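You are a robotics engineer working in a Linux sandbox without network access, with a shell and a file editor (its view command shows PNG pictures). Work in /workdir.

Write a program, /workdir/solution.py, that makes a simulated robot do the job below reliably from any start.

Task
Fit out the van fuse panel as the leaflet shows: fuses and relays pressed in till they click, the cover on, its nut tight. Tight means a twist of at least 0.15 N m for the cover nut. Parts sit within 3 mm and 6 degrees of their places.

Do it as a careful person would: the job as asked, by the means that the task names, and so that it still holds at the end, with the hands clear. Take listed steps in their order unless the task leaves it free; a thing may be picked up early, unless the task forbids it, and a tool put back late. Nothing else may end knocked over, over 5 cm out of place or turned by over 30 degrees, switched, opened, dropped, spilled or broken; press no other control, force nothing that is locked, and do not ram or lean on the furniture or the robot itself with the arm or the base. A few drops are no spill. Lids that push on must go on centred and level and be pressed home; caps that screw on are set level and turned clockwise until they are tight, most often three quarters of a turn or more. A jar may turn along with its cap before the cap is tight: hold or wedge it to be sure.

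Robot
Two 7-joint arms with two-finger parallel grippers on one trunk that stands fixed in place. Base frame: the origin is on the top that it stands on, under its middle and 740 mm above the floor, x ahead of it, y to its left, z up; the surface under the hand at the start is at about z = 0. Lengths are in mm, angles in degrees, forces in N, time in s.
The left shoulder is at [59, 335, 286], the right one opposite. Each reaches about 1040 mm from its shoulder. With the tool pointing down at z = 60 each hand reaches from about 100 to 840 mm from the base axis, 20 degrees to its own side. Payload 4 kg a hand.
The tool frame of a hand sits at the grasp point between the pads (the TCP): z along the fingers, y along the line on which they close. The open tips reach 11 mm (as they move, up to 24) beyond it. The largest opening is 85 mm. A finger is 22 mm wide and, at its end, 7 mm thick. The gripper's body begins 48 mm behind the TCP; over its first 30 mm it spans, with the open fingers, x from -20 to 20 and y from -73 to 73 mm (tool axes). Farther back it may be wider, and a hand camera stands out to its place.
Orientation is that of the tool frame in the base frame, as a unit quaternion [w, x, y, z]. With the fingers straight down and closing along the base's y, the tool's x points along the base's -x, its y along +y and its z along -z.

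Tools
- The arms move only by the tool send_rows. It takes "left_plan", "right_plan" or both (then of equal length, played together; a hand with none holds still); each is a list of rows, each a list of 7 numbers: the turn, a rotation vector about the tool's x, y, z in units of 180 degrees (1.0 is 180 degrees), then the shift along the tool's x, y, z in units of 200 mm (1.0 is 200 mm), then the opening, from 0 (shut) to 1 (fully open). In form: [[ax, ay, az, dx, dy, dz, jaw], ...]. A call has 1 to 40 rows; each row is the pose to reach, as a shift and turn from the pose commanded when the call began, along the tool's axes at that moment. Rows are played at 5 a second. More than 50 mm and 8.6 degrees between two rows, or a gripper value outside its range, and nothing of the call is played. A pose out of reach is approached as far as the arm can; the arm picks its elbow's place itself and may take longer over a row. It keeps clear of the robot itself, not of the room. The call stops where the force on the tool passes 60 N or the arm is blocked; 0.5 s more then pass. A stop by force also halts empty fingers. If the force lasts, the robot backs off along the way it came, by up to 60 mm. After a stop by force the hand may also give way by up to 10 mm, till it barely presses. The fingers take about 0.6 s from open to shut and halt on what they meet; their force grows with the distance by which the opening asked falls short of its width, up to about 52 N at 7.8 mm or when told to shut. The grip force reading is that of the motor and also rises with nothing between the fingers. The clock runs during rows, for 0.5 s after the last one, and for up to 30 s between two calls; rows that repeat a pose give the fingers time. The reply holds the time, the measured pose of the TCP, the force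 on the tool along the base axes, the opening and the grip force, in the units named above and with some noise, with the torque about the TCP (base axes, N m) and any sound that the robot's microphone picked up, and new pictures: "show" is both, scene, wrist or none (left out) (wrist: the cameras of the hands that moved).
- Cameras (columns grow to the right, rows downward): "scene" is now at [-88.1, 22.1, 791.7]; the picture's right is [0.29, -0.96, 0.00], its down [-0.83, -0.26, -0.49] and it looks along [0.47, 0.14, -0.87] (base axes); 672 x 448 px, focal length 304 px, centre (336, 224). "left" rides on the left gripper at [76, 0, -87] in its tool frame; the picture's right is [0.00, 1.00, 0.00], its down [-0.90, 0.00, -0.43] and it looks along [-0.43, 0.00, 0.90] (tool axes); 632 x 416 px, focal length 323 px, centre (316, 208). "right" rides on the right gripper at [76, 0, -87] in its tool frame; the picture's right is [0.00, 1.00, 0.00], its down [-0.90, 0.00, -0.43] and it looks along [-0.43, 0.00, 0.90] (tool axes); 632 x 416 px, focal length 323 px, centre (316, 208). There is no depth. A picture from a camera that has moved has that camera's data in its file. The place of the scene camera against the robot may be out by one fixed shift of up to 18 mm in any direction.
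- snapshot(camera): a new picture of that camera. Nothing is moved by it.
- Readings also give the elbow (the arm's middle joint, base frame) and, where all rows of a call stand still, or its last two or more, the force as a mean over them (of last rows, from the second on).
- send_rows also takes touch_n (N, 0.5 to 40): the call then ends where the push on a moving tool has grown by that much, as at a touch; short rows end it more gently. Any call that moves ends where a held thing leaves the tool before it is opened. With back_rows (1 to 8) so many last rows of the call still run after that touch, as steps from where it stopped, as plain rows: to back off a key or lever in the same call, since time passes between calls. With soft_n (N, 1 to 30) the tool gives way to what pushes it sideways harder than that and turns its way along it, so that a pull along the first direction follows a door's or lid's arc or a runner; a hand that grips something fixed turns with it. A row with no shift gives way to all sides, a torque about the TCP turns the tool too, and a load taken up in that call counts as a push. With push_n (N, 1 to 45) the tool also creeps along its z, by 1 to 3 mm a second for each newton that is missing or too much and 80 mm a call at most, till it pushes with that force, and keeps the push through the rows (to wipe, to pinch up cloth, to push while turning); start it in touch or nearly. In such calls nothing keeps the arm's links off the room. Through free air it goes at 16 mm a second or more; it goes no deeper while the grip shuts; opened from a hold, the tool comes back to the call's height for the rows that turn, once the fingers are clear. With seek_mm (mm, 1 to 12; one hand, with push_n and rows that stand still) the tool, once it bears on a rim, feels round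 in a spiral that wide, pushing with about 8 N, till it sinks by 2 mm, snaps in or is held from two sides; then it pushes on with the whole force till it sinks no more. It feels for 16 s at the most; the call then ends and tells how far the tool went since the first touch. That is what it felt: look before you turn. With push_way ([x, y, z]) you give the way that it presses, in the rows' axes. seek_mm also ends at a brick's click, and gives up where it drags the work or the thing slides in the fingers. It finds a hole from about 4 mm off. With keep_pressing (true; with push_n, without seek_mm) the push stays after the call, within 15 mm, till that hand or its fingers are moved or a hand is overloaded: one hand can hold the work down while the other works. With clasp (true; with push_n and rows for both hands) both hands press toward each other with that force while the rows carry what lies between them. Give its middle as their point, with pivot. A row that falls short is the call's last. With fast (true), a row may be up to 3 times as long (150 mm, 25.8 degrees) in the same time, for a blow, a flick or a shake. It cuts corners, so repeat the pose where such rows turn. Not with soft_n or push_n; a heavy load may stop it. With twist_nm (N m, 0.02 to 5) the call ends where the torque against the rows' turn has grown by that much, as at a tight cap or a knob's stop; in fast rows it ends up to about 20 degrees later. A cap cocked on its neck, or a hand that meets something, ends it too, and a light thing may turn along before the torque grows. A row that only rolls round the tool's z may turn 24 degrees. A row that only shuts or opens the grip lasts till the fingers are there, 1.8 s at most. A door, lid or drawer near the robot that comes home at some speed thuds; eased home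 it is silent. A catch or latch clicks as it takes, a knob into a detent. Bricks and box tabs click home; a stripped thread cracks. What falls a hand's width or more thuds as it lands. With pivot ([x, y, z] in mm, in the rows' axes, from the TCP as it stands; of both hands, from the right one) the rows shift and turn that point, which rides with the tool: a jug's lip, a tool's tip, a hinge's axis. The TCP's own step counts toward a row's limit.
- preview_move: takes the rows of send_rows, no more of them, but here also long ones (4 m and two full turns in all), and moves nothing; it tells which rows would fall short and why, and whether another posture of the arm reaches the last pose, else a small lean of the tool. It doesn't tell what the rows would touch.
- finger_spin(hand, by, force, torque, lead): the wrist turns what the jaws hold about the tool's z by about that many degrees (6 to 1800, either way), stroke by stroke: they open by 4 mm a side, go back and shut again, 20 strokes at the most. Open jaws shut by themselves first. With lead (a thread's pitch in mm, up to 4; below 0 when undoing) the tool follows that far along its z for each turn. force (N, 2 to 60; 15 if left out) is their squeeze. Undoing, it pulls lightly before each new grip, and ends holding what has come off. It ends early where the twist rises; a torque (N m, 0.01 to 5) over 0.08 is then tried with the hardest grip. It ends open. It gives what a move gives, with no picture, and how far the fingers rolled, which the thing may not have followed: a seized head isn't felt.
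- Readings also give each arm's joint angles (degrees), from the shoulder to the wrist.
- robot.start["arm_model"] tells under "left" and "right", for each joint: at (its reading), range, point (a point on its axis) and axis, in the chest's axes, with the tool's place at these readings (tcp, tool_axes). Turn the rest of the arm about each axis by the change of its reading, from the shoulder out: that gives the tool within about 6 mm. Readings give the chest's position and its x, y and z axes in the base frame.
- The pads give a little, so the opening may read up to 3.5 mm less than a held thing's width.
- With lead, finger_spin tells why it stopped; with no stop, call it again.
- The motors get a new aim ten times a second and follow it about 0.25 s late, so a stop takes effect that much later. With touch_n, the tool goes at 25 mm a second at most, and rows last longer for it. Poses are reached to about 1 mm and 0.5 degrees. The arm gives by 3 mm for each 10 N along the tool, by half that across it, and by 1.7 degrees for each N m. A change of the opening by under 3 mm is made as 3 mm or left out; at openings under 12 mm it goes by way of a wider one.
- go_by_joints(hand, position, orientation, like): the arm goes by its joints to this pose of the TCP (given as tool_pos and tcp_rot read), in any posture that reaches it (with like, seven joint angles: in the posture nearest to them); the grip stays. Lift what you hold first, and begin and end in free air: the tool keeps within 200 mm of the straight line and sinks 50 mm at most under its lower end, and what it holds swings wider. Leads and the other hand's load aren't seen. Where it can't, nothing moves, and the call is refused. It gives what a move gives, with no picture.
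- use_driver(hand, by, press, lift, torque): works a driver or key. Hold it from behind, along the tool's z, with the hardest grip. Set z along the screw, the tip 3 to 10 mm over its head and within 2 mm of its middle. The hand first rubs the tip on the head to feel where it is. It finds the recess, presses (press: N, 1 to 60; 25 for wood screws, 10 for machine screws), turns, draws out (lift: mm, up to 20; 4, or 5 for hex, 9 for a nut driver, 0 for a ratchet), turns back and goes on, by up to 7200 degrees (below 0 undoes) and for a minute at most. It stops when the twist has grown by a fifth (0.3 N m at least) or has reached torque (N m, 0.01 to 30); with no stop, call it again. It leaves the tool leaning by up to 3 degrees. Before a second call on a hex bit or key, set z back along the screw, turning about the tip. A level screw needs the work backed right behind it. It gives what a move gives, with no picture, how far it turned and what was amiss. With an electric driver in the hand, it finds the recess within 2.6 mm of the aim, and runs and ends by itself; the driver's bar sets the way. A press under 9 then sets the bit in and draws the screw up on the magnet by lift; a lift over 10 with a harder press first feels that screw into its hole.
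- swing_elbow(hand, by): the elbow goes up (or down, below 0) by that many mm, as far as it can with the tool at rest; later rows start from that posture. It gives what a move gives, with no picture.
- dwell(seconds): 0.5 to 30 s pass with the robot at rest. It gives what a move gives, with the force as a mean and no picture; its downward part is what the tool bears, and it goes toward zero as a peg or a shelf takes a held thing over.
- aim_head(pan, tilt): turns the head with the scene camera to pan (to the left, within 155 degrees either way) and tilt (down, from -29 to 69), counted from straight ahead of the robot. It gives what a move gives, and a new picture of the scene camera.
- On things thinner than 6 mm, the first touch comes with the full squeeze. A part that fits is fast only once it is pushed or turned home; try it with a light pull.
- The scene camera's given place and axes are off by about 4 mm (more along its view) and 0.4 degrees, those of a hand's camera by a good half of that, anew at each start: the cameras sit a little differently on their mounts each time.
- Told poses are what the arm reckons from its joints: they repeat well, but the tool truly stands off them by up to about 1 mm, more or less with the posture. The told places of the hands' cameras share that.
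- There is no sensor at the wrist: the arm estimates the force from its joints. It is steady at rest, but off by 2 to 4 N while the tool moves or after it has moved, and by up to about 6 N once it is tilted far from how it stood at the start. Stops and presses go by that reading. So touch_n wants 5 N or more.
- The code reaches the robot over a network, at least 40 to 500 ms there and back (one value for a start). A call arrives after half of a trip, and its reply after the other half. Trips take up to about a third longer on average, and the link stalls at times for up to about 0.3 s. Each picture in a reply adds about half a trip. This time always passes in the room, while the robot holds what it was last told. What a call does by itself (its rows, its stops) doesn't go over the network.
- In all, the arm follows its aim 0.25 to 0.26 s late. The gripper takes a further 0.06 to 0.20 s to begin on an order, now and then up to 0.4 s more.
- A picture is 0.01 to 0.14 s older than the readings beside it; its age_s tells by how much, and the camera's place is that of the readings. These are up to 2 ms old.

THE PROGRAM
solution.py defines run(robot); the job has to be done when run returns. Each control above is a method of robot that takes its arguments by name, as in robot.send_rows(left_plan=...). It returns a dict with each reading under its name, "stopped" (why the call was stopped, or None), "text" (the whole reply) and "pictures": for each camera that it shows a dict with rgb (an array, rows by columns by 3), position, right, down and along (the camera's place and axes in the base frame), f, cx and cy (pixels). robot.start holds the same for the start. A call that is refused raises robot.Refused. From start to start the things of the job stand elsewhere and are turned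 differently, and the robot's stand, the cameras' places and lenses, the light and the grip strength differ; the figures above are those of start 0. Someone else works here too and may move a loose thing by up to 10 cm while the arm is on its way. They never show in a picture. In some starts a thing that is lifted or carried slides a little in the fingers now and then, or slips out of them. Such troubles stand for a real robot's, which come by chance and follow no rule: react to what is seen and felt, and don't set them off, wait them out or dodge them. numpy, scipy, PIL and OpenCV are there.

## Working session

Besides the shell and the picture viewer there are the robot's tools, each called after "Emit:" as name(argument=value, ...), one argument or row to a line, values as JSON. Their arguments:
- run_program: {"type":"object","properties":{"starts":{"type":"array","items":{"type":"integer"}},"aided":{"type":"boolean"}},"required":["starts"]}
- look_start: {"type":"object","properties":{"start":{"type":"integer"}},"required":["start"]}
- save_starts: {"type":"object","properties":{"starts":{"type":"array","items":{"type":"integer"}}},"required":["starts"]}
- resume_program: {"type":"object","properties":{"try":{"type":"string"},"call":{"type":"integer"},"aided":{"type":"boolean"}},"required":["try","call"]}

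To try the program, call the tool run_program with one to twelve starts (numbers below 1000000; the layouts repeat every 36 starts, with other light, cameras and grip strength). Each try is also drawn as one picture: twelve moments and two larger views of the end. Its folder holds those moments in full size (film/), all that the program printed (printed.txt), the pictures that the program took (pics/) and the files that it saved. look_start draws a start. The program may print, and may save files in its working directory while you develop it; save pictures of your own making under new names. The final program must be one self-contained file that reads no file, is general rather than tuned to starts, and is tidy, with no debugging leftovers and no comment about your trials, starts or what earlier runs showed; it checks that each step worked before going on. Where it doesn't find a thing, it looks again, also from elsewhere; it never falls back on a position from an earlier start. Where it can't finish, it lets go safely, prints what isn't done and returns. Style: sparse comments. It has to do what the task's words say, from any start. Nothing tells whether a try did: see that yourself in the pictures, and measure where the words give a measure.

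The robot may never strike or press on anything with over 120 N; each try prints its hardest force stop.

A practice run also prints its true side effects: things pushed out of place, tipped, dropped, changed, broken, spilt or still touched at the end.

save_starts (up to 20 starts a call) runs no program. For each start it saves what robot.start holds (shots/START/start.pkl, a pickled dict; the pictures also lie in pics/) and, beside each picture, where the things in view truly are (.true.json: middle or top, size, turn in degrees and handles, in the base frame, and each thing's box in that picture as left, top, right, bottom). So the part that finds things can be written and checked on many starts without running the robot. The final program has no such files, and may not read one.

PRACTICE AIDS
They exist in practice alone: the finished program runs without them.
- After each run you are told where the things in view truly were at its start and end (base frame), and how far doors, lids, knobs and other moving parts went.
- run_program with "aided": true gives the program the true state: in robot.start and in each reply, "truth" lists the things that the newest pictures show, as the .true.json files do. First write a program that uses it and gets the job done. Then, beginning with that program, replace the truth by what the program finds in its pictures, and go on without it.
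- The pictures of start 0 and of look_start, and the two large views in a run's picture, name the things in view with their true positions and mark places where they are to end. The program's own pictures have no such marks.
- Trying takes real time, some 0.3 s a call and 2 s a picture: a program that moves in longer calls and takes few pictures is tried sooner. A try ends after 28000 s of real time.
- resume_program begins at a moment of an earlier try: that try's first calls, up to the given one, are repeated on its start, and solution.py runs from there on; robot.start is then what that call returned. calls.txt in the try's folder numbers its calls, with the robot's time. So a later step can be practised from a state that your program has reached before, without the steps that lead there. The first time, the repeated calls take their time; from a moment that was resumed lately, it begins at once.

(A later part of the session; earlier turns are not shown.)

```bash
cd /workdir/dev/src; wc -l *; cat 10_base.py 20_see.py
```

```text
  167 10_base.py
  340 20_see.py
  160 30_models.py
  165 40_room.py
  100 50_drive.py
  221 60_scene.py
  138 70_reach.py
  371 80_job.py
 1662 total
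import collections
import contextlib
import copy
import functools
import itertools
import re

import cv2
import numpy as np
from scipy import ndimage
from scipy.spatial.distance import cdist
from scipy.spatial.transform import Rotation

X, Y, Z = np.eye(3)
HANDS = ("left", "right")


def turn(axis, degrees):
    return Rotation.from_rotvec(unit(axis) * np.radians(degrees)).as_matrix()


def unit(v):
    v = np.asarray(v, float)
    return v / np.maximum(np.linalg.norm(v, axis=-1, keepdims=True), 1e-12)


def norm(v):
    return np.linalg.norm(v, axis=-1)


class Pose:
    """A rigid frame. `a * b` chains two frames, `a(points)` maps points out of a."""

    def __init__(self, p=(0, 0, 0), R=np.eye(3)):
        self.p, self.R = np.array(p, float), np.array(R, float)

    def __mul__(self, other):
        return Pose(self(other.p), self.R @ other.R)

    def __call__(self, points):
        return np.asarray(points, float) @ self.R.T + self.p

    @property
    def inv(self):
        return Pose(-self.R.T @ self.p, self.R.T)

    @property
    def rotvec(self):
        return Rotation.from_matrix(self.R).as_rotvec()

    def shifted(self, by):
        return Pose(self.p + by, self.R)

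    def back(self, by):
        return self.shifted(-by * self.R[:, 2])

    def nudged(self, step):
        """Shift by step[:3] and turn by step[3:] about the frame's own origin, in outer axes."""
        return Pose(self.p + step[:3], Rotation.from_rotvec(step[3:]).as_matrix() @ self.R)

    def apart(self, other):
        return norm(self.p - other.p), np.degrees(norm((self.inv * other).rotvec))


def frame(p, z, y):
    z = unit(z)
    x = unit(np.cross(y, z))
    return Pose(p, np.column_stack([x, np.cross(z, x), z]))


def flat(x, y, yaw, z=0.0):
    return Pose((x, y, z), turn(Z, yaw))


def yaw_of(v):
    return np.degrees(np.arctan2(v[1], v[0]))


def grid(*axes):
    return np.stack(np.meshgrid(*axes, indexing="ij"), -1).reshape(-1, len(axes))


class Chain:
    """Kinematics of one arm, for many postures at once."""

    def __init__(self, start, hand):
        model = start["arm_model"][hand]
        chest = Pose(start["chest position"], np.transpose(start["chest axes"]))
        self.limits = np.array(model["range"], float)
        self.points, self.axes = chest(model["point"]), unit(np.array(model["axis"]) @ chest.R.T)
        tool = chest * Pose(model["tcp"], Rotation.from_matrix(np.transpose(model["tool_axes"])).as_matrix())
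        R, t = self.links(-np.array([model["at"]]))
        self.home = Pose(t[0, 6], R[0, 6]) * tool
        self.points = np.einsum("kij,kj->ki", R[0], self.points) + t[0]
        self.axes = np.einsum("kij,kj->ki", R[0], self.axes)

    def links(self, Q):
        K = np.cross(np.eye(3), self.axes[:, None])
        a = np.radians(Q)[..., None, None]
        R = np.eye(3) + np.sin(a) * K + (1 - np.cos(a)) * (K @ K)
        t = self.points - np.einsum("nkij,kj->nki", R, self.points)
        for k in range(1, 7):
            t[:, k] = np.einsum("nij,nj->ni", R[:, k - 1], t[:, k]) + t[:, k - 1]
            R[:, k] = R[:, k - 1] @ R[:, k]
        return R, t

    def tools(self, Q):
        R, t = self.links(Q)
        return R[:, 6] @ self.home.p + t[:, 6], R[:, 6] @ self.home.R

    def tool(self, q):
        p, R = self.tools(np.array([q], float))
        return Pose(p[0], R[0])

    def settle(self, Q, p, rot, steps=5):
        """The nearest postures that put the tool at p, rot, and which of them get there within the limits."""
        Q = np.array(Q, float)
        for step in range(steps + 1):
            R, t = self.links(Q)
            tcp = R[:, 6] @ self.home.p + t[:, 6]
            off = rot @ (R[:, 6] @ self.home.R).transpose(0, 2, 1)
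            error = np.hstack([p - tcp, 200 * Rotation.from_matrix(off).as_rotvec()])
            if step == steps:
                break
            axes = np.einsum("nkij,kj->nki", R, self.axes)
            arms = tcp[:, None] - np.einsum("nkij,kj->nki", R, self.points) - t
            J = np.concatenate([np.cross(axes, arms), 200 * axes], 2)
            move = np.degrees(J @ np.linalg.solve(J.transpose(0, 2, 1) @ J + 20 * np.eye(6), error[..., None]))[..., 0]
            Q += move * np.minimum(1, 25 / np.maximum(np.abs(move).max(1, keepdims=True), 1e-9))
        return Q, (norm(error) < 0.5) & (self.slack(Q) > 0)

    def slack(self, Q):
        return np.minimum(Q - self.limits[:, 0], self.limits[:, 1] - Q).min(-1) - 3

    def postures(self, poses, swivels=np.arange(-88, 89, 22)):
        """Joint angles that reach the poses, and the index of the pose that each one reaches."""
        p, rot = np.array([a.p for a in poses]), np.array([a.R for a in poses])
        shoulder, elbow, wrist = self.points[[1, 3, 5]]
        upper, fore = elbow[2] - shoulder[2], wrist[2] - elbow[2]
        reach = p - (self.home.p[2] - wrist[2]) * rot[:, :, 2] - shoulder
        near = np.flatnonzero((norm(reach) > 235) & (norm(reach) < upper + fore - 8))
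        if not len(near):
            return np.zeros((0, 7)), near
        index, swivel, flip, twist = grid(near, swivels, (1, -1), (1, -1)).T
        way, span = unit(reach[index]), norm(reach[index])[:, None]
        side = unit(np.cross(Z, way))
        swivel = np.radians(swivel)[:, None]
        out = np.cos(swivel) * np.cross(way, side) + np.sin(swivel) * side
        along = (upper ** 2 - fore ** 2 + span ** 2) / (2 * span)
        up = unit(along * way + np.sqrt(upper ** 2 - along ** 2) * out)
        on = unit(span * way - upper * up)
        hinge = unit(np.cross(up, on))
        first = np.stack([np.cross(hinge, up), hinge, up], -1)
        second = np.stack([np.cross(hinge, on), hinge, on], -1)
        last = second.transpose(0, 2, 1) @ rot[index] @ self.home.R.T

        def euler(M, sign):
            return [np.arctan2(sign * M[:, 1, 2], sign * M[:, 0, 2]), sign * np.arccos(np.clip(M[:, 2, 2], -1, 1)),
                    np.arctan2(sign * M[:, 2, 1], -sign * M[:, 2, 0])]

        Q = np.degrees(np.column_stack(euler(first, flip) + [np.arccos((up * on).sum(1))] + euler(last, twist)))
        Q *= np.sign(self.axes.sum(1))
        keep = self.slack(Q) > -4
        if not keep.any():
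            return Q[keep], index[keep]
        Q, good = self.settle(Q[keep], p[index[keep]], rot[index[keep]], 3)
        return Q[good], index[keep][good]


class Box:
    def __init__(self, low, high):
        low, high = np.array(low, float), np.array(high, float)
        self.middle, self.half = (low + high) / 2, np.abs(high - low) / 2

    def corners(self, grow=0.0):
        return self.middle + (self.half + grow) * grid((-1, 1), (-1, 1), (-1, 1))

    def skin(self, step):
        points = grid(*[np.linspace(-1, 1, int(np.ceil(2 * h / step)) + 1) for h in self.half])
        return self.middle + self.half * points[np.abs(points).max(1) == 1]

    def edges(self):
        for k, s, t in itertools.product(range(3), (-1, 1), (-1, 1)):
            a, b, c = np.roll(np.eye(3), -k, 0)
            middle = self.middle + self.half * (s * b + t * c)
            yield middle - self.half * a, middle + self.half * a, s * b, t * c

    def spots(self, paint, step, normals=(X, Y, Z, -X, -Y, -Z)):
        """Patches of the faces: middle, normal, area and paint."""
        for normal in normals:
            counts = np.where(normal, 1, np.maximum(1, np.round(2 * self.half / step))).astype(int)
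            area = np.prod(np.where(normal, 1, 2 * self.half / counts))
            for cell in grid(*[(2 * np.arange(n) + 1) / n - 1 for n in counts]):
                yield self.middle + self.half * (cell + normal), normal, area, paint

    def blocks(self, eye, points, grow=0.0):
        """Whether the box cuts the lines from the eye to the points."""
        enter, leave = 0.0, 1.0
        for k in range(3):
            way = points[..., k] - eye[..., k]
            way = np.where(np.abs(way) < 1e-9, 1e-9, way)
            middle, half = (self.middle[k] - eye[..., k]) / way, (self.half[k] + grow) / np.abs(way)
            enter, leave = np.maximum(enter, middle - half), np.minimum(leave, middle + half)
        return enter < leave


def rectangle(x0, x1, y0, y1, z):
    ring = np.array([(x0, y0, z), (x1, y0, z), (x1, y1, z), (x0, y1, z)], float)
    return [(a, b, Z, Z) for a, b in zip(ring, np.roll(ring, -1, 0))]


def circle(radius, z, sides=24):
    angles = np.linspace(0, 2 * np.pi, sides + 1)
    ring = np.column_stack([radius * np.cos(angles), radius * np.sin(angles), np.full(sides + 1, z)])
    return [(a, b, Z, unit((a + b) * (1, 1, 0))) for a, b in zip(ring, ring[1:])]


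class Outline:
    """Points along a thing's edges, each with the two faces that meet there, and the boxes that hide them."""

    def __init__(self, edges, solids, step):
        self.solids = solids
        rows = []
        for a, b, one, other in edges:
            count = max(1, int(norm(b - a) / step))
            for s in (np.arange(count) + 0.5) / count:
                rows.append((a + s * (b - a), unit(b - a), one, other))
        self.points, self.along, self.one, self.other = np.array(rows, float).transpose(1, 0, 2)

    def visible(self, eye):
        """Which points the eye sees, and which of all lie on the silhouette."""
        sight = unit(eye - self.points)
        one, other = (sight * self.one).sum(1), (sight * self.other).sum(1)
        rim = np.minimum(one, other) < 0.02
        seen = (np.maximum(one, other) > 0.02) & (rim | (np.minimum(one, other) > 0.2))
        for solid in self.solids:
            seen &= ~solid.blocks(eye, self.points + 0.3 * sight, -0.05)
        return seen, rim


class Coat:
    """Patches of a thing's surface with their paints, and the box that may hide them."""

    def __init__(self, spots, core, blur):
        points, normals, areas, paints = zip(*spots)
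        self.points, self.normals, self.areas = np.array(points), np.array(normals), np.array(areas)
        self.paints = {paint: np.flatnonzero(np.array(paints) == paint) for paint in sorted(set(paints))}
        self.own = np.array([not paint.startswith("not ") for paint in paints])
        self.core, self.blur = core, blur


# Colours are taken relative to the table's. Hue range and least saturation of the strong ones:
TABLE_TINT = np.array([0.83, 1, 0.82], np.float32)
HUES = {"red": (-14, 13, 0.33), "orange": (13, 32, 0.48), "yellow": (33, 60, 0.53), "green": (102, 150, 0.33),
        "blue": (198, 240, 0.33), "tan": (20, 48, 0.25)}


def ramp(value, zero, width):
    return np.clip((value - zero) / width, -1, 1)


def band(value, low, high, width):
    return np.minimum(ramp(value, low, width), ramp(value, high, -width))


class Lens:
    """What is learnt of a camera: the correction to its told pose, and how the table looks in it."""

    def __init__(self):
        self.fix, self.table = Pose(), 80 * TABLE_TINT


class View:
    """One picture. `screens` and `fingers` are posed boxes, `balls` spheres, that show the robot itself."""

    def __init__(self, picture, lens):
        self.rgb = np.asarray(picture["rgb"], np.float32)
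        axes = np.column_stack([picture["right"], picture["down"], picture["along"]])
        self.told = Pose(picture["position"], Rotation.from_matrix(axes).as_matrix())
        self.lens, self.screens, self.fingers, self.balls = lens, [], [], np.zeros((0, 4))
        self.f, self.centre = picture["f"], np.array([picture["cx"], picture["cy"]]) - 0.5
        self.size = np.array(self.rgb.shape[1::-1])
        self.tone = cv2.GaussianBlur(np.sqrt(self.rgb + 8), (0, 0), 0.7)
        smooth = cv2.blur(self.rgb, (5, 5)) + 2
        red, blue = np.log(smooth[..., 0] / smooth[..., 1]), np.log(smooth[..., 2] / smooth[..., 1])
        plain = (red > -0.4) & (red < -0.08) & (blue > -0.38) & (blue < -0.04) & (smooth[..., 1] > 35)
        plain = ndimage.minimum_filter(plain, 9)
        if plain.mean() > 0.02:
            lens.table = np.median(self.rgb[plain], 0)
        self.colour = cv2.GaussianBlur(self.rgb, (0, 0), 0.6) / lens.table * TABLE_TINT + 0.02
        self.mask()

    @property
    def pose(self):
        return self.told * self.lens.fix

    def pixels(self, local):
        return self.centre + self.f * local[..., :2] / np.maximum(local[..., 2:], 1)

    def project(self, points):
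        return self.pixels(self.pose.inv(points))

    def scale(self, points):
        """Pixels per mm."""
        return self.f / norm(points - self.pose.p)

    def inside(self, uv, border=3):
        return ((uv > border) & (uv < self.size - 1 - border)).all(-1)

    def on_plane(self, uv, z):
        uv = (np.asarray(uv, float) - self.centre) / self.f
        way = np.concatenate([uv, np.ones_like(uv[..., :1])], -1) @ self.pose.R.T
        return self.pose.p + way * (z - self.pose.p[2]) / np.minimum(way[..., 2:], -1e-3)

    def mask(self, screens=(), fingers=True):
        """From now on, leave out the pixels that show the robot or these screens."""
        screens = self.screens + self.fingers * fingers + list(screens)
        hulls = [pose(box.corners())[:, None] + grow * BALL for pose, boxes, grow in screens for box in boxes]
        hulls += [ball[:3] + ball[3] * BALL for ball in self.balls]
        self.open, self.maps, camera = np.ones(self.rgb.shape[:2], np.uint8), {}, self.pose.inv
        for hull in hulls:
            local = camera(np.maximum(hull.reshape(-1, 3), (-np.inf, -np.inf, 0)))
            if local[:, 2].max() > 20:
                local[:, 2] = np.maximum(local[:, 2], 20)
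                cv2.fillConvexPoly(self.open, cv2.convexHull(np.round(self.pixels(local)).astype(np.int32)), 0)

    def sees(self, points):
        local = self.pose.inv(points)
        uv = self.pixels(local)
        return (local[..., 2] > 30) & self.inside(uv) & (sample(self.open, uv) > 0)

    def clarity(self, model, pose):
        """Pixels per mm on a thing, less for what is hidden of it."""
        return self.scale(pose.p) * self.sees(pose(model.coat.points[model.coat.own])).mean() ** 2

    def paint(self, name, blur=0.0):
        """For each pixel, from -1 to 1, whether it has that paint; 0 where nothing can be told."""
        blur = 0 if blur < 0.6 else round(2 * np.log2(blur)) / 2 + 1
        if (name, blur) not in self.maps:
            self.maps[name, blur] = cv2.GaussianBlur(self.paint(name), (0, 0), 2 ** (blur - 1)) if blur \
                else (self.likeness(name) * self.open).astype(np.float32)
        return self.maps[name, blur]

    def likeness(self, name):
        if name.startswith("not "):
            return -np.maximum(self.likeness(name[4:]), 0)
        hue, saturation, bright = cv2.split(cv2.cvtColor(self.colour, cv2.COLOR_RGB2HSV))
        if name in HUES:
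            low, high, least = HUES[name]
            least *= 0.8 if self.told.p[2] > 600 else 1  # from afar, small things blur into the table
            hued = band((hue + 60) % 360 - 60, low, high, 3)
            return np.minimum.reduce([hued, ramp(saturation, least, 0.07), ramp(bright, 0.25, 0.1)])
        red, blue = np.log(self.colour[..., 0] / self.colour[..., 1]), np.log(self.colour[..., 2] / self.colour[..., 1])
        grey = np.minimum(band(red, -0.09, 0.15, 0.04), band(blue, -0.25, 0.25, 0.06))
        if name == "grey":
            return np.minimum(grey, np.clip(bright - 0.3, 0.15, 1))
        if name == "paper":
            return np.minimum.reduce([band(red, -0.08, 0.2, 0.04), band(blue, -0.45, 0.1, 0.06), np.clip(bright - 0.2, 0, 1)])
        if name == "light":
            return np.minimum(grey, ramp(bright, 0.95, 0.2))
        if name == "dark":
            return np.minimum(ramp(red, -0.1, 0.04), ramp(bright, 0.95, -0.15))
        table = np.minimum.reduce([band(red, -0.32, -0.1, 0.04), band(blue, -0.36, -0.06, 0.04), ramp(bright, 0.4, 0.1)])
        if name == "table":
            return table
        # Clear plastic looks paler and bluer than the table round it.
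        haze = cv2.GaussianBlur(blue + 0.5 * np.log(bright), (0, 0), 1)
        size = tuple(self.size // 8)
        weight = cv2.resize(((table > 0) & (self.open > 0)).astype(np.float32), size, interpolation=cv2.INTER_AREA) > 0.99
        level, small = 0.0, cv2.resize(haze, size, interpolation=cv2.INTER_AREA)
        keep = weight
        for _ in range(3):
            level = cv2.GaussianBlur(small * keep, (0, 0), 7) / (cv2.GaussianBlur(np.float32(keep), (0, 0), 7) + 1e-9)
            keep = weight & (small < level + 0.04)
        hazy = ramp(haze - cv2.resize(level, tuple(self.size)), 0.055, 0.04)
        if name == "bare":
            return np.minimum(table, -hazy)
        return np.minimum.reduce([hazy, band(red, -0.32, -0.02, 0.03), ramp(blue, 0.2, -0.05)])

    def agreement(self, coat, colour, p, R):
        """For each pose, how many pixels speak for the coat there less those against it, and how many it covers."""
        camera = self.pose
        p, R = (p - camera.p) @ camera.R, camera.R.T @ R
        eye = -np.einsum("nji,nj->ni", R, p)[:, None]
        local = coat.points @ R.transpose(0, 2, 1) + p[:, None]
        facing = np.maximum(((eye - coat.points) * coat.normals).sum(2), 0)
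        weight = coat.areas * facing * self.f ** 2 / norm(local) ** 3 * (local[..., 2] > 30)
        if coat.core is not None:
            weight *= ~coat.core.blocks(eye, coat.points, -0.2)
        uv = self.pixels(local)
        blur = coat.blur * self.f / np.median(norm(p))
        votes = sum((weight[:, index] * sample(self.paint(colour if paint == "own" else paint, blur), uv[:, index])).sum(1)
                    for paint, index in coat.paints.items())
        return votes, (weight * sample(self.open, uv)) @ coat.own

    def creases(self):
        """How near each pixel is to an edge; eight maps, one below the other, for the ways in which it may run."""
        gx, gy = (cv2.Sobel(self.tone, cv2.CV_32F, k, 1 - k) / 8 for k in (1, 0))
        steepest, maps = np.sqrt((gx ** 2 + gy ** 2).sum(2)), []
        for angle in np.arange(8) * np.pi / 8:
            across = np.array([-np.sin(angle), np.cos(angle)], np.float32)
            slope = norm(gx * across[0] + gy * across[1])
            beside = [cv2.warpAffine(slope, np.c_[np.eye(2), s * across], tuple(self.size)) for s in (-1, 1)]
            crest = (slope >= np.maximum(*beside)) * (slope > 0.85 * steepest) * np.clip((slope - 0.06) / 0.2, 0, 1)
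            crest = crest.astype(np.float32)
            maps.append(np.maximum.reduce([cv2.dilate(crest, np.ones((k, k))) * (1.2 - 0.2 * k) for k in (1, 3, 5)]))
        return np.vstack(maps)

    def trace(self, outline, pose, shifts):
        """For each shift of the pose, the share of the outline near edges; those that the shifts move count most."""
        seen = outline.visible(pose.inv(self.pose.p))[0]
        points = pose(outline.points[seen])
        along = unit(self.project(points + outline.along[seen] @ pose.R.T) - self.project(points))
        way = np.round(np.arctan2(along[:, 1], along[:, 0]) * 8 / np.pi) % 8
        uv = self.project(points + shifts[:, None])
        weight = (uv * along[:, ::-1] * (1, -1)).sum(2).std(0) + 0.1
        shown = self.inside(uv) * sample(self.open, uv)
        weight *= shown.any(0)
        return np.where(shown, sample(self.creases, uv + np.outer(way, (0, self.size[1]))), 0.2) @ weight / max(weight.sum(), 1)

    def match(self, outline, local, reach):
        """Seek the outline's edges in the picture, across themselves; `local` is its pose in the camera's frame."""
        seen, rim = outline.visible(local.inv.p)
        uv = self.pixels(local(outline.points))
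        index = np.flatnonzero(seen & self.inside(uv, reach + 2) & (sample(self.open, uv) > 0))
        uv = uv[index]
        along = unit(self.pixels(local(outline.points[index] + 0.1 * outline.along[index])) - uv)
        across = along[:, ::-1] * (1, -1)
        steps = np.arange(-reach - 1, reach + 1.01, 0.5)
        lines = uv[:, None] + steps[:, None] * across[:, None]
        profile = sum(sample(self.tone, lines + s * along[:, None]) for s in (-1, 0, 1)) / 3
        slope = norm(profile[:, 2:] - profile[:, :-2])
        before, here, after = slope[:, :-2], slope[:, 1:-1], slope[:, 2:]
        merit = np.sqrt(here) * (here >= before) * (here >= after) * np.exp(-0.7 * (steps[2:-2] / reach) ** 2)
        best = np.arange(len(index)), merit.argmax(1)
        a, b, c = before[best], here[best], after[best]
        offset = steps[2:-2][best[1]] + 0.25 * np.clip((c - a) / np.maximum(2 * b - a - c, 1e-6), -1, 1)
        weight = np.clip((b - 0.08) / 0.4, 0, 1) * (merit[best] > 0) * np.where(rim[index], 1, 0.6)
        return index, across, (uv * across).sum(1) + offset, weight


BALL = 1.06 * unit(np.delete(grid(*[(-1, 0, 1)] * 3), 13, 0))


def sample(image, uv):
    spots = np.clip(uv.reshape(-1, 2), -9, 9999).astype(np.float32)
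    count = len(spots)
    spots = np.vstack([spots, np.zeros((512 - count % 512, 2), np.float32)]).reshape(-1, 512, 2)
    values = cv2.remap(image, spots, None, cv2.INTER_LINEAR)
    return values.reshape(-1, *image.shape[2:])[:count].reshape(uv.shape[:-1] + image.shape[2:])


def align(sights, place, spread, reaches=(6, 4, 3, 2, 2)):
    """Move outlines onto the edges in pictures.

    sights: (outline, view) pairs. place(x) gives their poses in the cameras' frames; x starts at zero and is
    expected within `spread`. Returns x and the share of the edge points that were found in place.
    """
    spread = np.asarray(spread, float)
    x, share = np.zeros(len(spread)), 0.0
    for reach in reaches:
        found = [view.match(outline, local, reach) for (outline, view), local in zip(sights, place(x))]
        weight = np.concatenate([m[3] for m in found])
        if len(weight) < 8:
            return x, 0.0

        def misfit(x):
            return np.concatenate([(view.pixels(local(outline.points[m[0]])) * m[1]).sum(1) - m[2]
                                   for (outline, view), local, m in zip(sights, place(x), found)])

        error = misfit(x)
        J = np.column_stack([(misfit(x + d) - error) * 1e3 for d in np.diag(spread) / 1e3])
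        step = np.zeros(len(x))
        for scale in reach * np.array([0.6, 0.4, 0.3, 0.25]):
            w = weight / (1 + ((error + J @ step) / scale) ** 2) ** 2
            step = -np.linalg.solve((J.T * w) @ J + np.eye(len(x)), (J.T * w) @ error + x / spread)
        x = x + step * spread
        share = np.mean(np.minimum(2 * weight, 1) * (np.abs(error + J @ step) < 1))
    return x, share


def freedoms(shifts, turns, mm, degrees):
    """The ways in which a pose may vary, each with its usual size."""
    return np.array([np.r_[mm * np.array(v), 0, 0, 0] for v in shifts]
                    + [np.r_[0, 0, 0, np.radians(degrees) * np.array(v)] for v in turns])


def climb(views, coat, colour, pose, ways, rounds=7):
    """The pose nearby where the coat agrees best with the pictures, its votes, and the area that it covers."""
    rng = np.random.default_rng(0)
    for k in range(rounds):
        steps = rng.normal(size=(14 * len(ways), len(ways))) @ ways * 0.65 ** k
        steps[0] = 0
        p, R = pose.p + steps[:, :3], Rotation.from_rotvec(steps[:, 3:]).as_matrix() @ pose.R
        votes, area = np.sum([view.agreement(coat, colour, p, R) for view in views], 0)
        best = votes.argmax()
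        pose = Pose(p[best], R[best])
    return pose, votes[best], area[best]


def snap(views, outline, pose, ways, reaches=(4, 3, 2, 2)):
    """The pose nearby where the outline lies on the pictures' edges, and the share of it that does."""
    cameras = [view.pose.inv for view in views]
    x, share = align([(outline, view) for view in views], lambda x: [c * pose.nudged(x @ ways) for c in cameras],
                     np.ones(len(ways)), reaches)
    return pose.nudged(x @ ways), share
```

```bash
cd /workdir/dev/src; cat 30_models.py 40_room.py
```

```text
class Model:
    """A kind of thing: the boxes that it fills, its look, and the ways in which it can rest (which axis is up)."""

    def __init__(self, boxes, coat, outline=None, rests=(Z,), turns=range(0, 180, 10)):
        self.boxes, self.body, self.coat, self.outline = boxes, boxes[0], coat, outline
        self.corners = np.vstack([box.corners() for box in boxes])
        low, high = self.corners.min(0), self.corners.max(0)
        half = (high - low) / 2
        count = int(np.ceil(half[0] / half[1]))
        self.balls = np.array([(*((low + high) / 2 + x * X), norm(half / (count, 1, 1)))
                               for x in half[0] * (np.arange(1, 2 * count) / count - 1)])
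        self.rests = [[turn(Z, yaw) @ frame((0, 0, 0), up, np.roll(up, -1)).R.T for yaw in turns] for up in rests]


def plug_model(thick, wide, tall, bevel, pin_rows, pin_span, pin_length, pin_paint, marks=()):
    """A fuse or relay, from its body's middle: z runs from the pins to the head, x across the pins' flat side."""
    half = np.array([thick, wide, tall]) / 2
    body = Box(-half, half)
    pins = [Box((x - 0.4, s * pin_span[0], -half[2] - pin_length), (x + 0.4, s * pin_span[1], -half[2]))
            for x in pin_rows for s in (-1, 1)]
    spots = list(body.spots("own", 5.5)) + [spot for pin in pins for spot in pin.spots(pin_paint, 4, (X, -X))]
    rounded = Box(bevel - half, half - bevel)
    edges = list(rounded.edges()) + [e for pin in pins for e in pin.edges() if norm(e[1] - e[0]) > 2 and e[0][2] < -half[2]]
    edges += [edge for x in marks for edge in rectangle(x - 0.8, x + 0.8, -10, 10, half[2] + 0.1)]
    reach = pin_rows[-1] + 0.4, pin_span[1], -half[2]
    boxes = [body, Box((-reach[0], -reach[1], reach[2] - pin_length), reach)]
    return Model(boxes, Coat(spots, body, 1.6), Outline(edges, [rounded] + pins, 1.5), (X, Y, -Z, Z), range(0, 360, 15))


# The panel's frame: on the table under the stud, x away from the terminals, y away from the label.
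BOARD_TOP, LEDGE, POCKET_FLOOR, BLOCK_TOP, STUD_TOP = 12.0, 26.0, 30.0, 34.0, 78.0
FUSE_SLOTS, RELAY_SLOTS = (-72, -48, -24, 24, 48, 72), (-112, 112)


def panel_model():
    board, skirt = Box((-190, -70, 0), (170, 60, BOARD_TOP)), Box((-141.8, -29.7, BOARD_TOP), (141.8, 29.7, LEDGE))
    block = Box((-136.4, -24.5, LEDGE), (136.4, 24.5, BLOCK_TOP))
    stud, terminals = Box((-3, -3, BLOCK_TOP), (3, 3, STUD_TOP)), Box((-178, -25, BOARD_TOP), (-142, 25, 32))
    edges = rectangle(-136.4, 136.4, -24.5, 24.5, BLOCK_TOP) + list(skirt.edges())
    edges += rectangle(-189.8, 169.8, -69.8, 59.8, BOARD_TOP - 0.6) + rectangle(-135.2, 135.2, -62.2, -33.9, BOARD_TOP)
    for x in FUSE_SLOTS:
        edges += rectangle(x - 5.1, x + 5.1, -15, 15, BLOCK_TOP)
    for x in RELAY_SLOTS:
        edges += rectangle(x - 14.65, x + 14.65, -14.65, 14.65, BLOCK_TOP)
        for slit in (x - 8, x + 8):
            edges += rectangle(slit - 1.3, slit + 1.3, -11.2, 11.2, POCKET_FLOOR)
    rims = [Box((-136.4, s * 15, LEDGE), (136.4, s * 24.5, BLOCK_TOP)) for s in (-1, 1)]
    solids = [Box((-136.4, -24.5, LEDGE), (136.4, 24.5, POCKET_FLOOR)), skirt, stud, terminals] + rims
    faces = [("dark", -136, 136, -24, 24, BLOCK_TOP), ("light", -135, 135, -62, -34, BOARD_TOP),
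             ("tan", -142, 142, 30, 60, BOARD_TOP), ("tan", 142, 170, -70, 60, BOARD_TOP),
             ("tan", -190, -142, -70, -25, BOARD_TOP), ("tan", -190, -142, 25, 60, BOARD_TOP)]
    spots = [spot for paint, x0, x1, y0, y1, z in faces for spot in Box((x0, y0, 0), (x1, y1, z)).spots(paint, 20, (Z,))]
    coat = Coat(spots, Box((-138, -26, 0), (138, 26, BLOCK_TOP)), 5)
    return Model([board, skirt, block, stud, terminals], coat, Outline(edges, solids, 3), turns=range(0, 360, 10))


def slab_model(length, width, height, paint, edges=None):
    box = Box((-length / 2, -width / 2, 0), (length / 2, width / 2, height))
    verge = [Box((-length / 2, s * (width / 2 + 3), 0), (length / 2, s * (width / 2 + 18), 0)) for s in (-1, 1)]
    verge += [Box((s * (length / 2 + 3), -width / 2, 0), (s * (length / 2 + 18), width / 2, 0)) for s in (-1, 1)]
    spots = list(box.spots(paint, 17, (X, Y, Z, -X, -Y))) + [s for v in verge for s in v.spots("not " + paint, 24, (Z,))]
    return Model([box], Coat(spots, box, 5), Outline(edges or list(box.edges()), [box], 4))


def nut_model():
    spots, edges = [], []
    for s in (-1, 1):
        edges += [(a, b, s * Z, side) for a, b, _, side in circle(11.75, 6.6 * s)]
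        edges += [(a, b, s * Z, s * Z) for a, b, _, _ in circle(3.3, 7 * s, 10)]
        spots += [(a, s * Z, 25, "own") for a, *_ in circle(10, 7 * s, 12) + circle(5.6, 7 * s, 6)]
        spots += [(a, unit(a * (1, 1, 0)), 34, "own") for a, *_ in circle(12.2, 3.5 * s, 16)]
        spots += [(7 * s * Z, s * Z, 60, "not yellow")]
    slices = [Box((-a, -b, -7), (a, b, 7)) for a, b in ((12.2, 3), (10.6, 7), (7, 10.6), (3, 12.2))]
    model = Model(slices, Coat(spots, None, 1.4), Outline(edges, [], 1.5), (Z, X), range(0, 180, 20))
    model.body = Box((-12.2, -12.2, -7), (12.2, 12.2, 7))
    return model


def leaflet_model():
    """A sheet that leans back on a prop; x runs along its foot, and it faces -y."""
    half, foot, ridge, top = 210, 96, 38, 265
    up = np.array([0, foot + ridge, top])
    normal = unit(np.cross(X, up))

    def patches(xs, shares, area, paint):
        return [(x * X - foot * Y + share * up, normal, area, paint) for x, share in grid(xs, shares)]

    xs, shares = np.linspace(-190, 190, 10), np.linspace(0.06, 0.94, 7)
    spots = patches(xs, shares, 1800, "paper") + patches((-228, 228), shares, 3000, "not paper")
    spots += patches(xs, [1.06], 3000, "not paper") + [((x, -foot - 16, 0), Z, 3000, "not paper") for x in xs]
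    steps = [Box((-half, -foot + (foot + ridge) * h, top * h), (half, foot - (foot - ridge) * h, top * (h + 0.1)))
             for h in np.arange(10) / 10]
    return Model(steps, Coat(spots, None, 10), turns=range(0, 360, 10))


PANEL, NUT, LEAFLET = panel_model(), nut_model(), leaflet_model()
FUSE = plug_model(8.9, 29.1, 21.3, 0.45, (0,), (4.45, 12.5), 12.7, "grey")
RELAY = plug_model(28, 28, 25, 0.2, (-8, 8), (3.9, 10.3), 11, "yellow", (-8, 8))
COVER = slab_model(280, 56, 36, "clear",
                   rectangle(-140, 140, -28, 28, 36) + [(a, b, Z, Z) for a, b, _, _ in circle(3.6, 36, 16)] * 3)
FUSE_HOLDER, RELAY_HOLDER = slab_model(250, 50, 16, "light"), slab_model(110, 50, 16, "light")
FUSE_HOLDER.boxes.append(Box((-5, -15, 16), (5, 15, 38)))  # the spare fuse

# The hand, in its tool frame.
DOWN = np.diag([-1.0, 1, -1])
MOUNT = Pose((75.65, 0, -86.9), np.column_stack([Y, turn(Y, -25.45) @ -X, turn(Y, -25.45) @ Z]))
FULL_OPEN = 85.2
GIVE = 0.3  # mm per N along the tool


def tip_reach(opening):
    return -32.6 + np.sqrt(57.15 ** 2 - (opening / 2 - 5.8) ** 2)


def hand_boxes(opening):
    half, tip = opening / 2, tip_reach(opening)
    boxes = []
    for s in (-1, 1):
        boxes += [Box((-11, s * half, tip - 37.5), (11, s * (half + 7.5), tip)),
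                  Box((-11, s * half, tip - 37.5), (11, s * (half + 13.5), tip - 5.5)),
                  Box((-19.5, s * half, tip - 54), (19.5, s * (half + 19), tip - 37)),
                  Box((-14, s * half, tip - 56), (14, s * (half + 33), tip - 41)),
                  Box((-19.5, s * half / 3, tip - 72), (19.5, s * min(half + 45, 75), tip - 54))]
    return boxes + [Box((-20, -64 - half / 4, -92), (20, 64 + half / 4, -48)), Box((-57, -19, -132), (-30, 19, -80)),
                    Box((-39, -39, -150), (39, 39, -86))]


WRIST_BALLS = np.array([(0, 0, -110, 44), (0, 0, -150, 43), (0, 0, -195, 42), (0, 0, -240, 42), (-42, 0, -105, 33),
                        (80, 0, -97, 23), (52, 0, -113, 14), (52, -30, -157, 22), (52, 0, -157, 22), (52, 30, -157, 22)], float)


def hand_balls(opening):
    half, tip = opening / 2, tip_reach(opening)
    balls = [(0, 0, -72, 38)]
    for s in (-1, 1):
        balls += [(0, s * (half + 5), tip - 8, 13), (0, s * (half + 7), tip - 26, 15), (0, s * (half + 16), tip - 49, 22),
                  (0, s * (44 + half / 4), -68, 26)]
    return np.vstack([WRIST_BALLS, balls])


@functools.cache
def hand_skin(opening):
    return np.vstack([box.skin(5 if box.middle[2] > -20 else 9) for box in hand_boxes(opening)])


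def pads_outline(opening):
    half, tip, edges = opening / 2, tip_reach(opening), []
    for s in (-1, 1):
        lines = [((-11, 0, -23), (-11, 0, -5)), ((-6, 0, 0), (6, 0, 0)), ((11, 1.3, -35), (11, 1.3, -5)),
                 ((11, 6.5, -35), (11, 6.5, -5)), ((11, 2, -36), (11, 6, -36)), ((10, 2, -1), (10, 5.5, -1))]
        edges += [(*((np.array(end) + (0, half, tip)) * (1, s, 1) for end in line), unit(X - Z), unit(Z - X))
                  for line in lines]
    return Outline(edges, [], 1)


# Joint, share of the way to the next joint, and radius of the balls that fill an arm.
ARM_BALLS = [(0, 0.2, 50), (0, 0.6, 52), (1, 0, 64), (1, 0.3, 54), (1, 0.6, 48), (2, 0, 48), (2, 0.35, 48),
             (2, 0.7, 54), (3, 0, 63), (3, 0.3, 52), (3, 0.55, 44), (3, 0.8, 42), (4, 0, 42), (4, 0.5, 46), (5, 0, 52)]


class Failed(Exception):
    """A step didn't work out; it may be tried again."""


class Stuck(Exception):
    """The job can't go on."""


class Thing:
    """`sharp` is the pixels per mm of the picture that its pose comes from, `fit` how well it matched there."""

    def __init__(self, name, model, pose, sharp=0.0, fit=0.0):
        self.name, self.model, self.pose, self.sharp, self.fit = name, model, pose, sharp, fit
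        self.fitted = False

    def blocks(self):
        return [(self.pose * Pose(box.middle), box.half, 0) for box in self.model.boxes]

    def screen(self, grow):
        return self.pose, self.model.boxes, grow


def rod(a, b, radius):
    a, b = np.array(a, float), np.array(b, float)
    return frame((a + b) / 2, b - a, Y), np.array([0, 0, norm(b - a) / 2]), radius


TRUNK = [rod((0, 0, 0), (0, 0, 35), 48), rod((-3, 0, 100), (-160, 0, 755), 24), rod((-150, 0, 790), (-105, 0, 795), 70),
         (Pose((-33, 0, 88)), np.array([105, 28, 13]), 1)]


class Room:
    """Rounded boxes that the arms must keep off, and the table."""

    def __init__(self, blocks):
        self.p, self.R = np.array([b[0].p for b in blocks]), np.array([b[0].R for b in blocks])
        self.half, self.round = np.array([b[1] for b in blocks], float), np.array([b[2] for b in blocks], float)
        self.extent = np.einsum("bij,bj->bi", np.abs(self.R), self.half) + self.round[:, None]

    def gap(self, points, horizon=100):
        """Distance from each point to the nearest box, up to the horizon."""
        spots = points.reshape(-1, 3)
        gap = np.full(len(spots), float(horizon))
        x, y, z = np.ascontiguousarray(spots.T)
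        for p, R, half, radius, extent in zip(self.p, self.R, self.half, self.round, self.extent + horizon):
            near = np.flatnonzero((z < p[2] + extent[2]) & (np.abs(x - p[0]) < extent[0]) & (np.abs(y - p[1]) < extent[1]))
            if len(near):
                out = np.abs((spots[near] - p) @ R) - half
                gap[near] = np.minimum(gap[near], norm(np.maximum(out, 0)) + np.minimum(out.max(1), 0) - radius)
        return gap.reshape(points.shape[:-1])


def ball_gap(a, b):
    """Least distance between two sets of balls (x, y, z, radius), for each set along the leading axes."""
    square = (a[..., :3] ** 2).sum(-1)[..., None] + (b[..., :3] ** 2).sum(-1)[..., None, :] \
        - 2 * a[..., :3] @ np.swapaxes(b[..., :3], -1, -2)
    return (np.sqrt(np.maximum(square, 0)) - a[..., None, 3] - b[..., None, :, 3]).min((-1, -2))


class Arm:
    """`aim` is the pose commanded; `held` is the thing in the hand, and `grip` its pose in the tool's frame."""

    def __init__(self, start, name):
        self.name, self.chain, self.lens = name, Chain(start, name), Lens()
        points = self.chain.points
        self.ball_links = [k for k, _, _ in ARM_BALLS]
        self.ball_homes = np.array([(*(points[k] + s * (points[k + 1] - points[k])), r) for k, s, r in ARM_BALLS])
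        self.foot = rod(points[0] * (1, 1, 0), points[0], 53)
        self.held, self.grip = None, None
        self.read(start)
        self.aim, self.jaw = self.pose, min(self.width, FULL_OPEN)

    def read(self, reply):
        w, *v = reply[self.name + "_tcp_rot"]
        self.pose = Pose(reply[self.name + "_tool_pos"], Rotation.from_quat([*v, w]).as_matrix())
        self.q, self.width = np.array(reply[self.name + "_joint angles"], float), reply[self.name + "_width"]
        self.force = np.array(reply[self.name + "_wrist_force"], float)
        if self.held:
            self.held.pose = self.pose * self.grip

    def balls(self, Q, opening=None, load=None):
        """The arm's balls, from the shoulder out, then the hand's and those of what it carries."""
        R, t = self.chain.links(np.atleast_2d(Q))
        hand = hand_balls(self.width if opening is None else opening)
        if load is not None:
            hand = np.vstack([hand, load])
        homes = np.vstack([self.ball_homes[:, :3], self.chain.home(hand[:, :3])])
        links = self.ball_links + [6] * len(hand)
        centres = np.einsum("nkij,kj->nki", R[:, links], homes) + t[:, links]
        radii = np.broadcast_to(np.r_[self.ball_homes[:, 3], hand[:, 3]][:, None], (*centres.shape[:2], 1))
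        return np.concatenate([centres, radii], 2)

    def load(self):
        return None if self.held is None else placed(self.held.model.balls, self.grip)


def placed(balls, pose):
    return np.column_stack([pose(balls[:, :3]), balls[:, 3]])


ARM_END = len(ARM_BALLS)
WRIST_END = ARM_END + len(WRIST_BALLS)


def posture_gap(arm, Q, room, other, opening=None, load=None, fingers=True):
    """Clearance of postures from the room, the table, the other arm's balls and the arm's own lower links."""
    balls = arm.balls(Q, opening, load)
    if not fingers:
        balls = balls[:, :WRIST_END]
    moving = balls[:, 3:]
    gap = (np.minimum(room.gap(moving[..., :3]), moving[..., 2]) - moving[..., 3]).min(1)
    gap = np.minimum(gap, ball_gap(balls[:, ARM_END - 1:], balls[:, :6]))
    return np.minimum(gap, ball_gap(balls[:, 2:], other)) if other is not None else gap


def find_path(chain, start, goal, gap, margin, rng, tries=250):
    """Joint waypoints from start to goal along which gap(Q) keeps the margin, or what it has at the ends."""
    ends = np.array([start, goal])
    end_gaps = gap(ends)

    def free(a, b):
        Q = np.linspace(a, b, int(np.abs(a - b)[:4].sum() / 2 + np.abs(a - b)[4:].sum() / 6) + 2)
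        eased = end_gaps - 1 + 0.5 * np.abs(Q[:, None] - ends).max(2)
        return Q, gap(Q) >= np.minimum(margin, eased.min(1))

    def grow(tree, parents, target):
        nearest = int(norm((np.array(tree) - target) * (1, 1, 1, 1, 0.5, 0.5, 0.2)).argmin())
        Q, good = free(tree[nearest], target)
        count = len(Q) if good.all() else int(good.argmin()) - 2
        if count < 3 and not good.all():
            return None
        tree.append(Q[count - 1])
        parents.append(nearest)
        return good.all()

    def branch(tree, parents):
        index, nodes = len(tree) - 1, []
        while index is not None:
            nodes.append(tree[index])
            index = parents[index]
        return nodes

    if free(start, goal)[1].all():
        return [start, goal]
    sides, path = [([start], [None]), ([goal], [None])], None
    for k in range(tries):
        one, other = sides[k % 2], sides[1 - k % 2]
        target = start + rng.random() * (goal - start) + rng.normal(size=7) * (12 + 70 * k / tries)
        target = np.clip(target, chain.limits[:, 0] + 5, chain.limits[:, 1] - 5)
        if grow(*one, target) is not None and grow(*other, one[0][-1]):
            path = branch(*sides[0])[::-1] + branch(*sides[1])[1:]
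            break
    for _ in range(40 if path else 0):
        (i, s), (j, t) = [divmod(v, 1) for v in np.sort(rng.random(2)) * (len(path) - 1)]
        i, j = int(i), int(j)
        a, b = path[i] + s * (path[i + 1] - path[i]), path[j] + t * (path[j + 1] - path[j])
        if j > i and free(a, b)[1].all():
            path = path[:i + 1] + [a, b] + path[j + 1:]
    kept = [0]
    while path and kept[-1] < len(path) - 1:
        i = kept[-1]
        kept.append(next((j for j in range(len(path) - 1, i + 1, -1) if free(path[i], path[j])[1].all()), i + 1))
    return path and [path[i] for i in kept]
```

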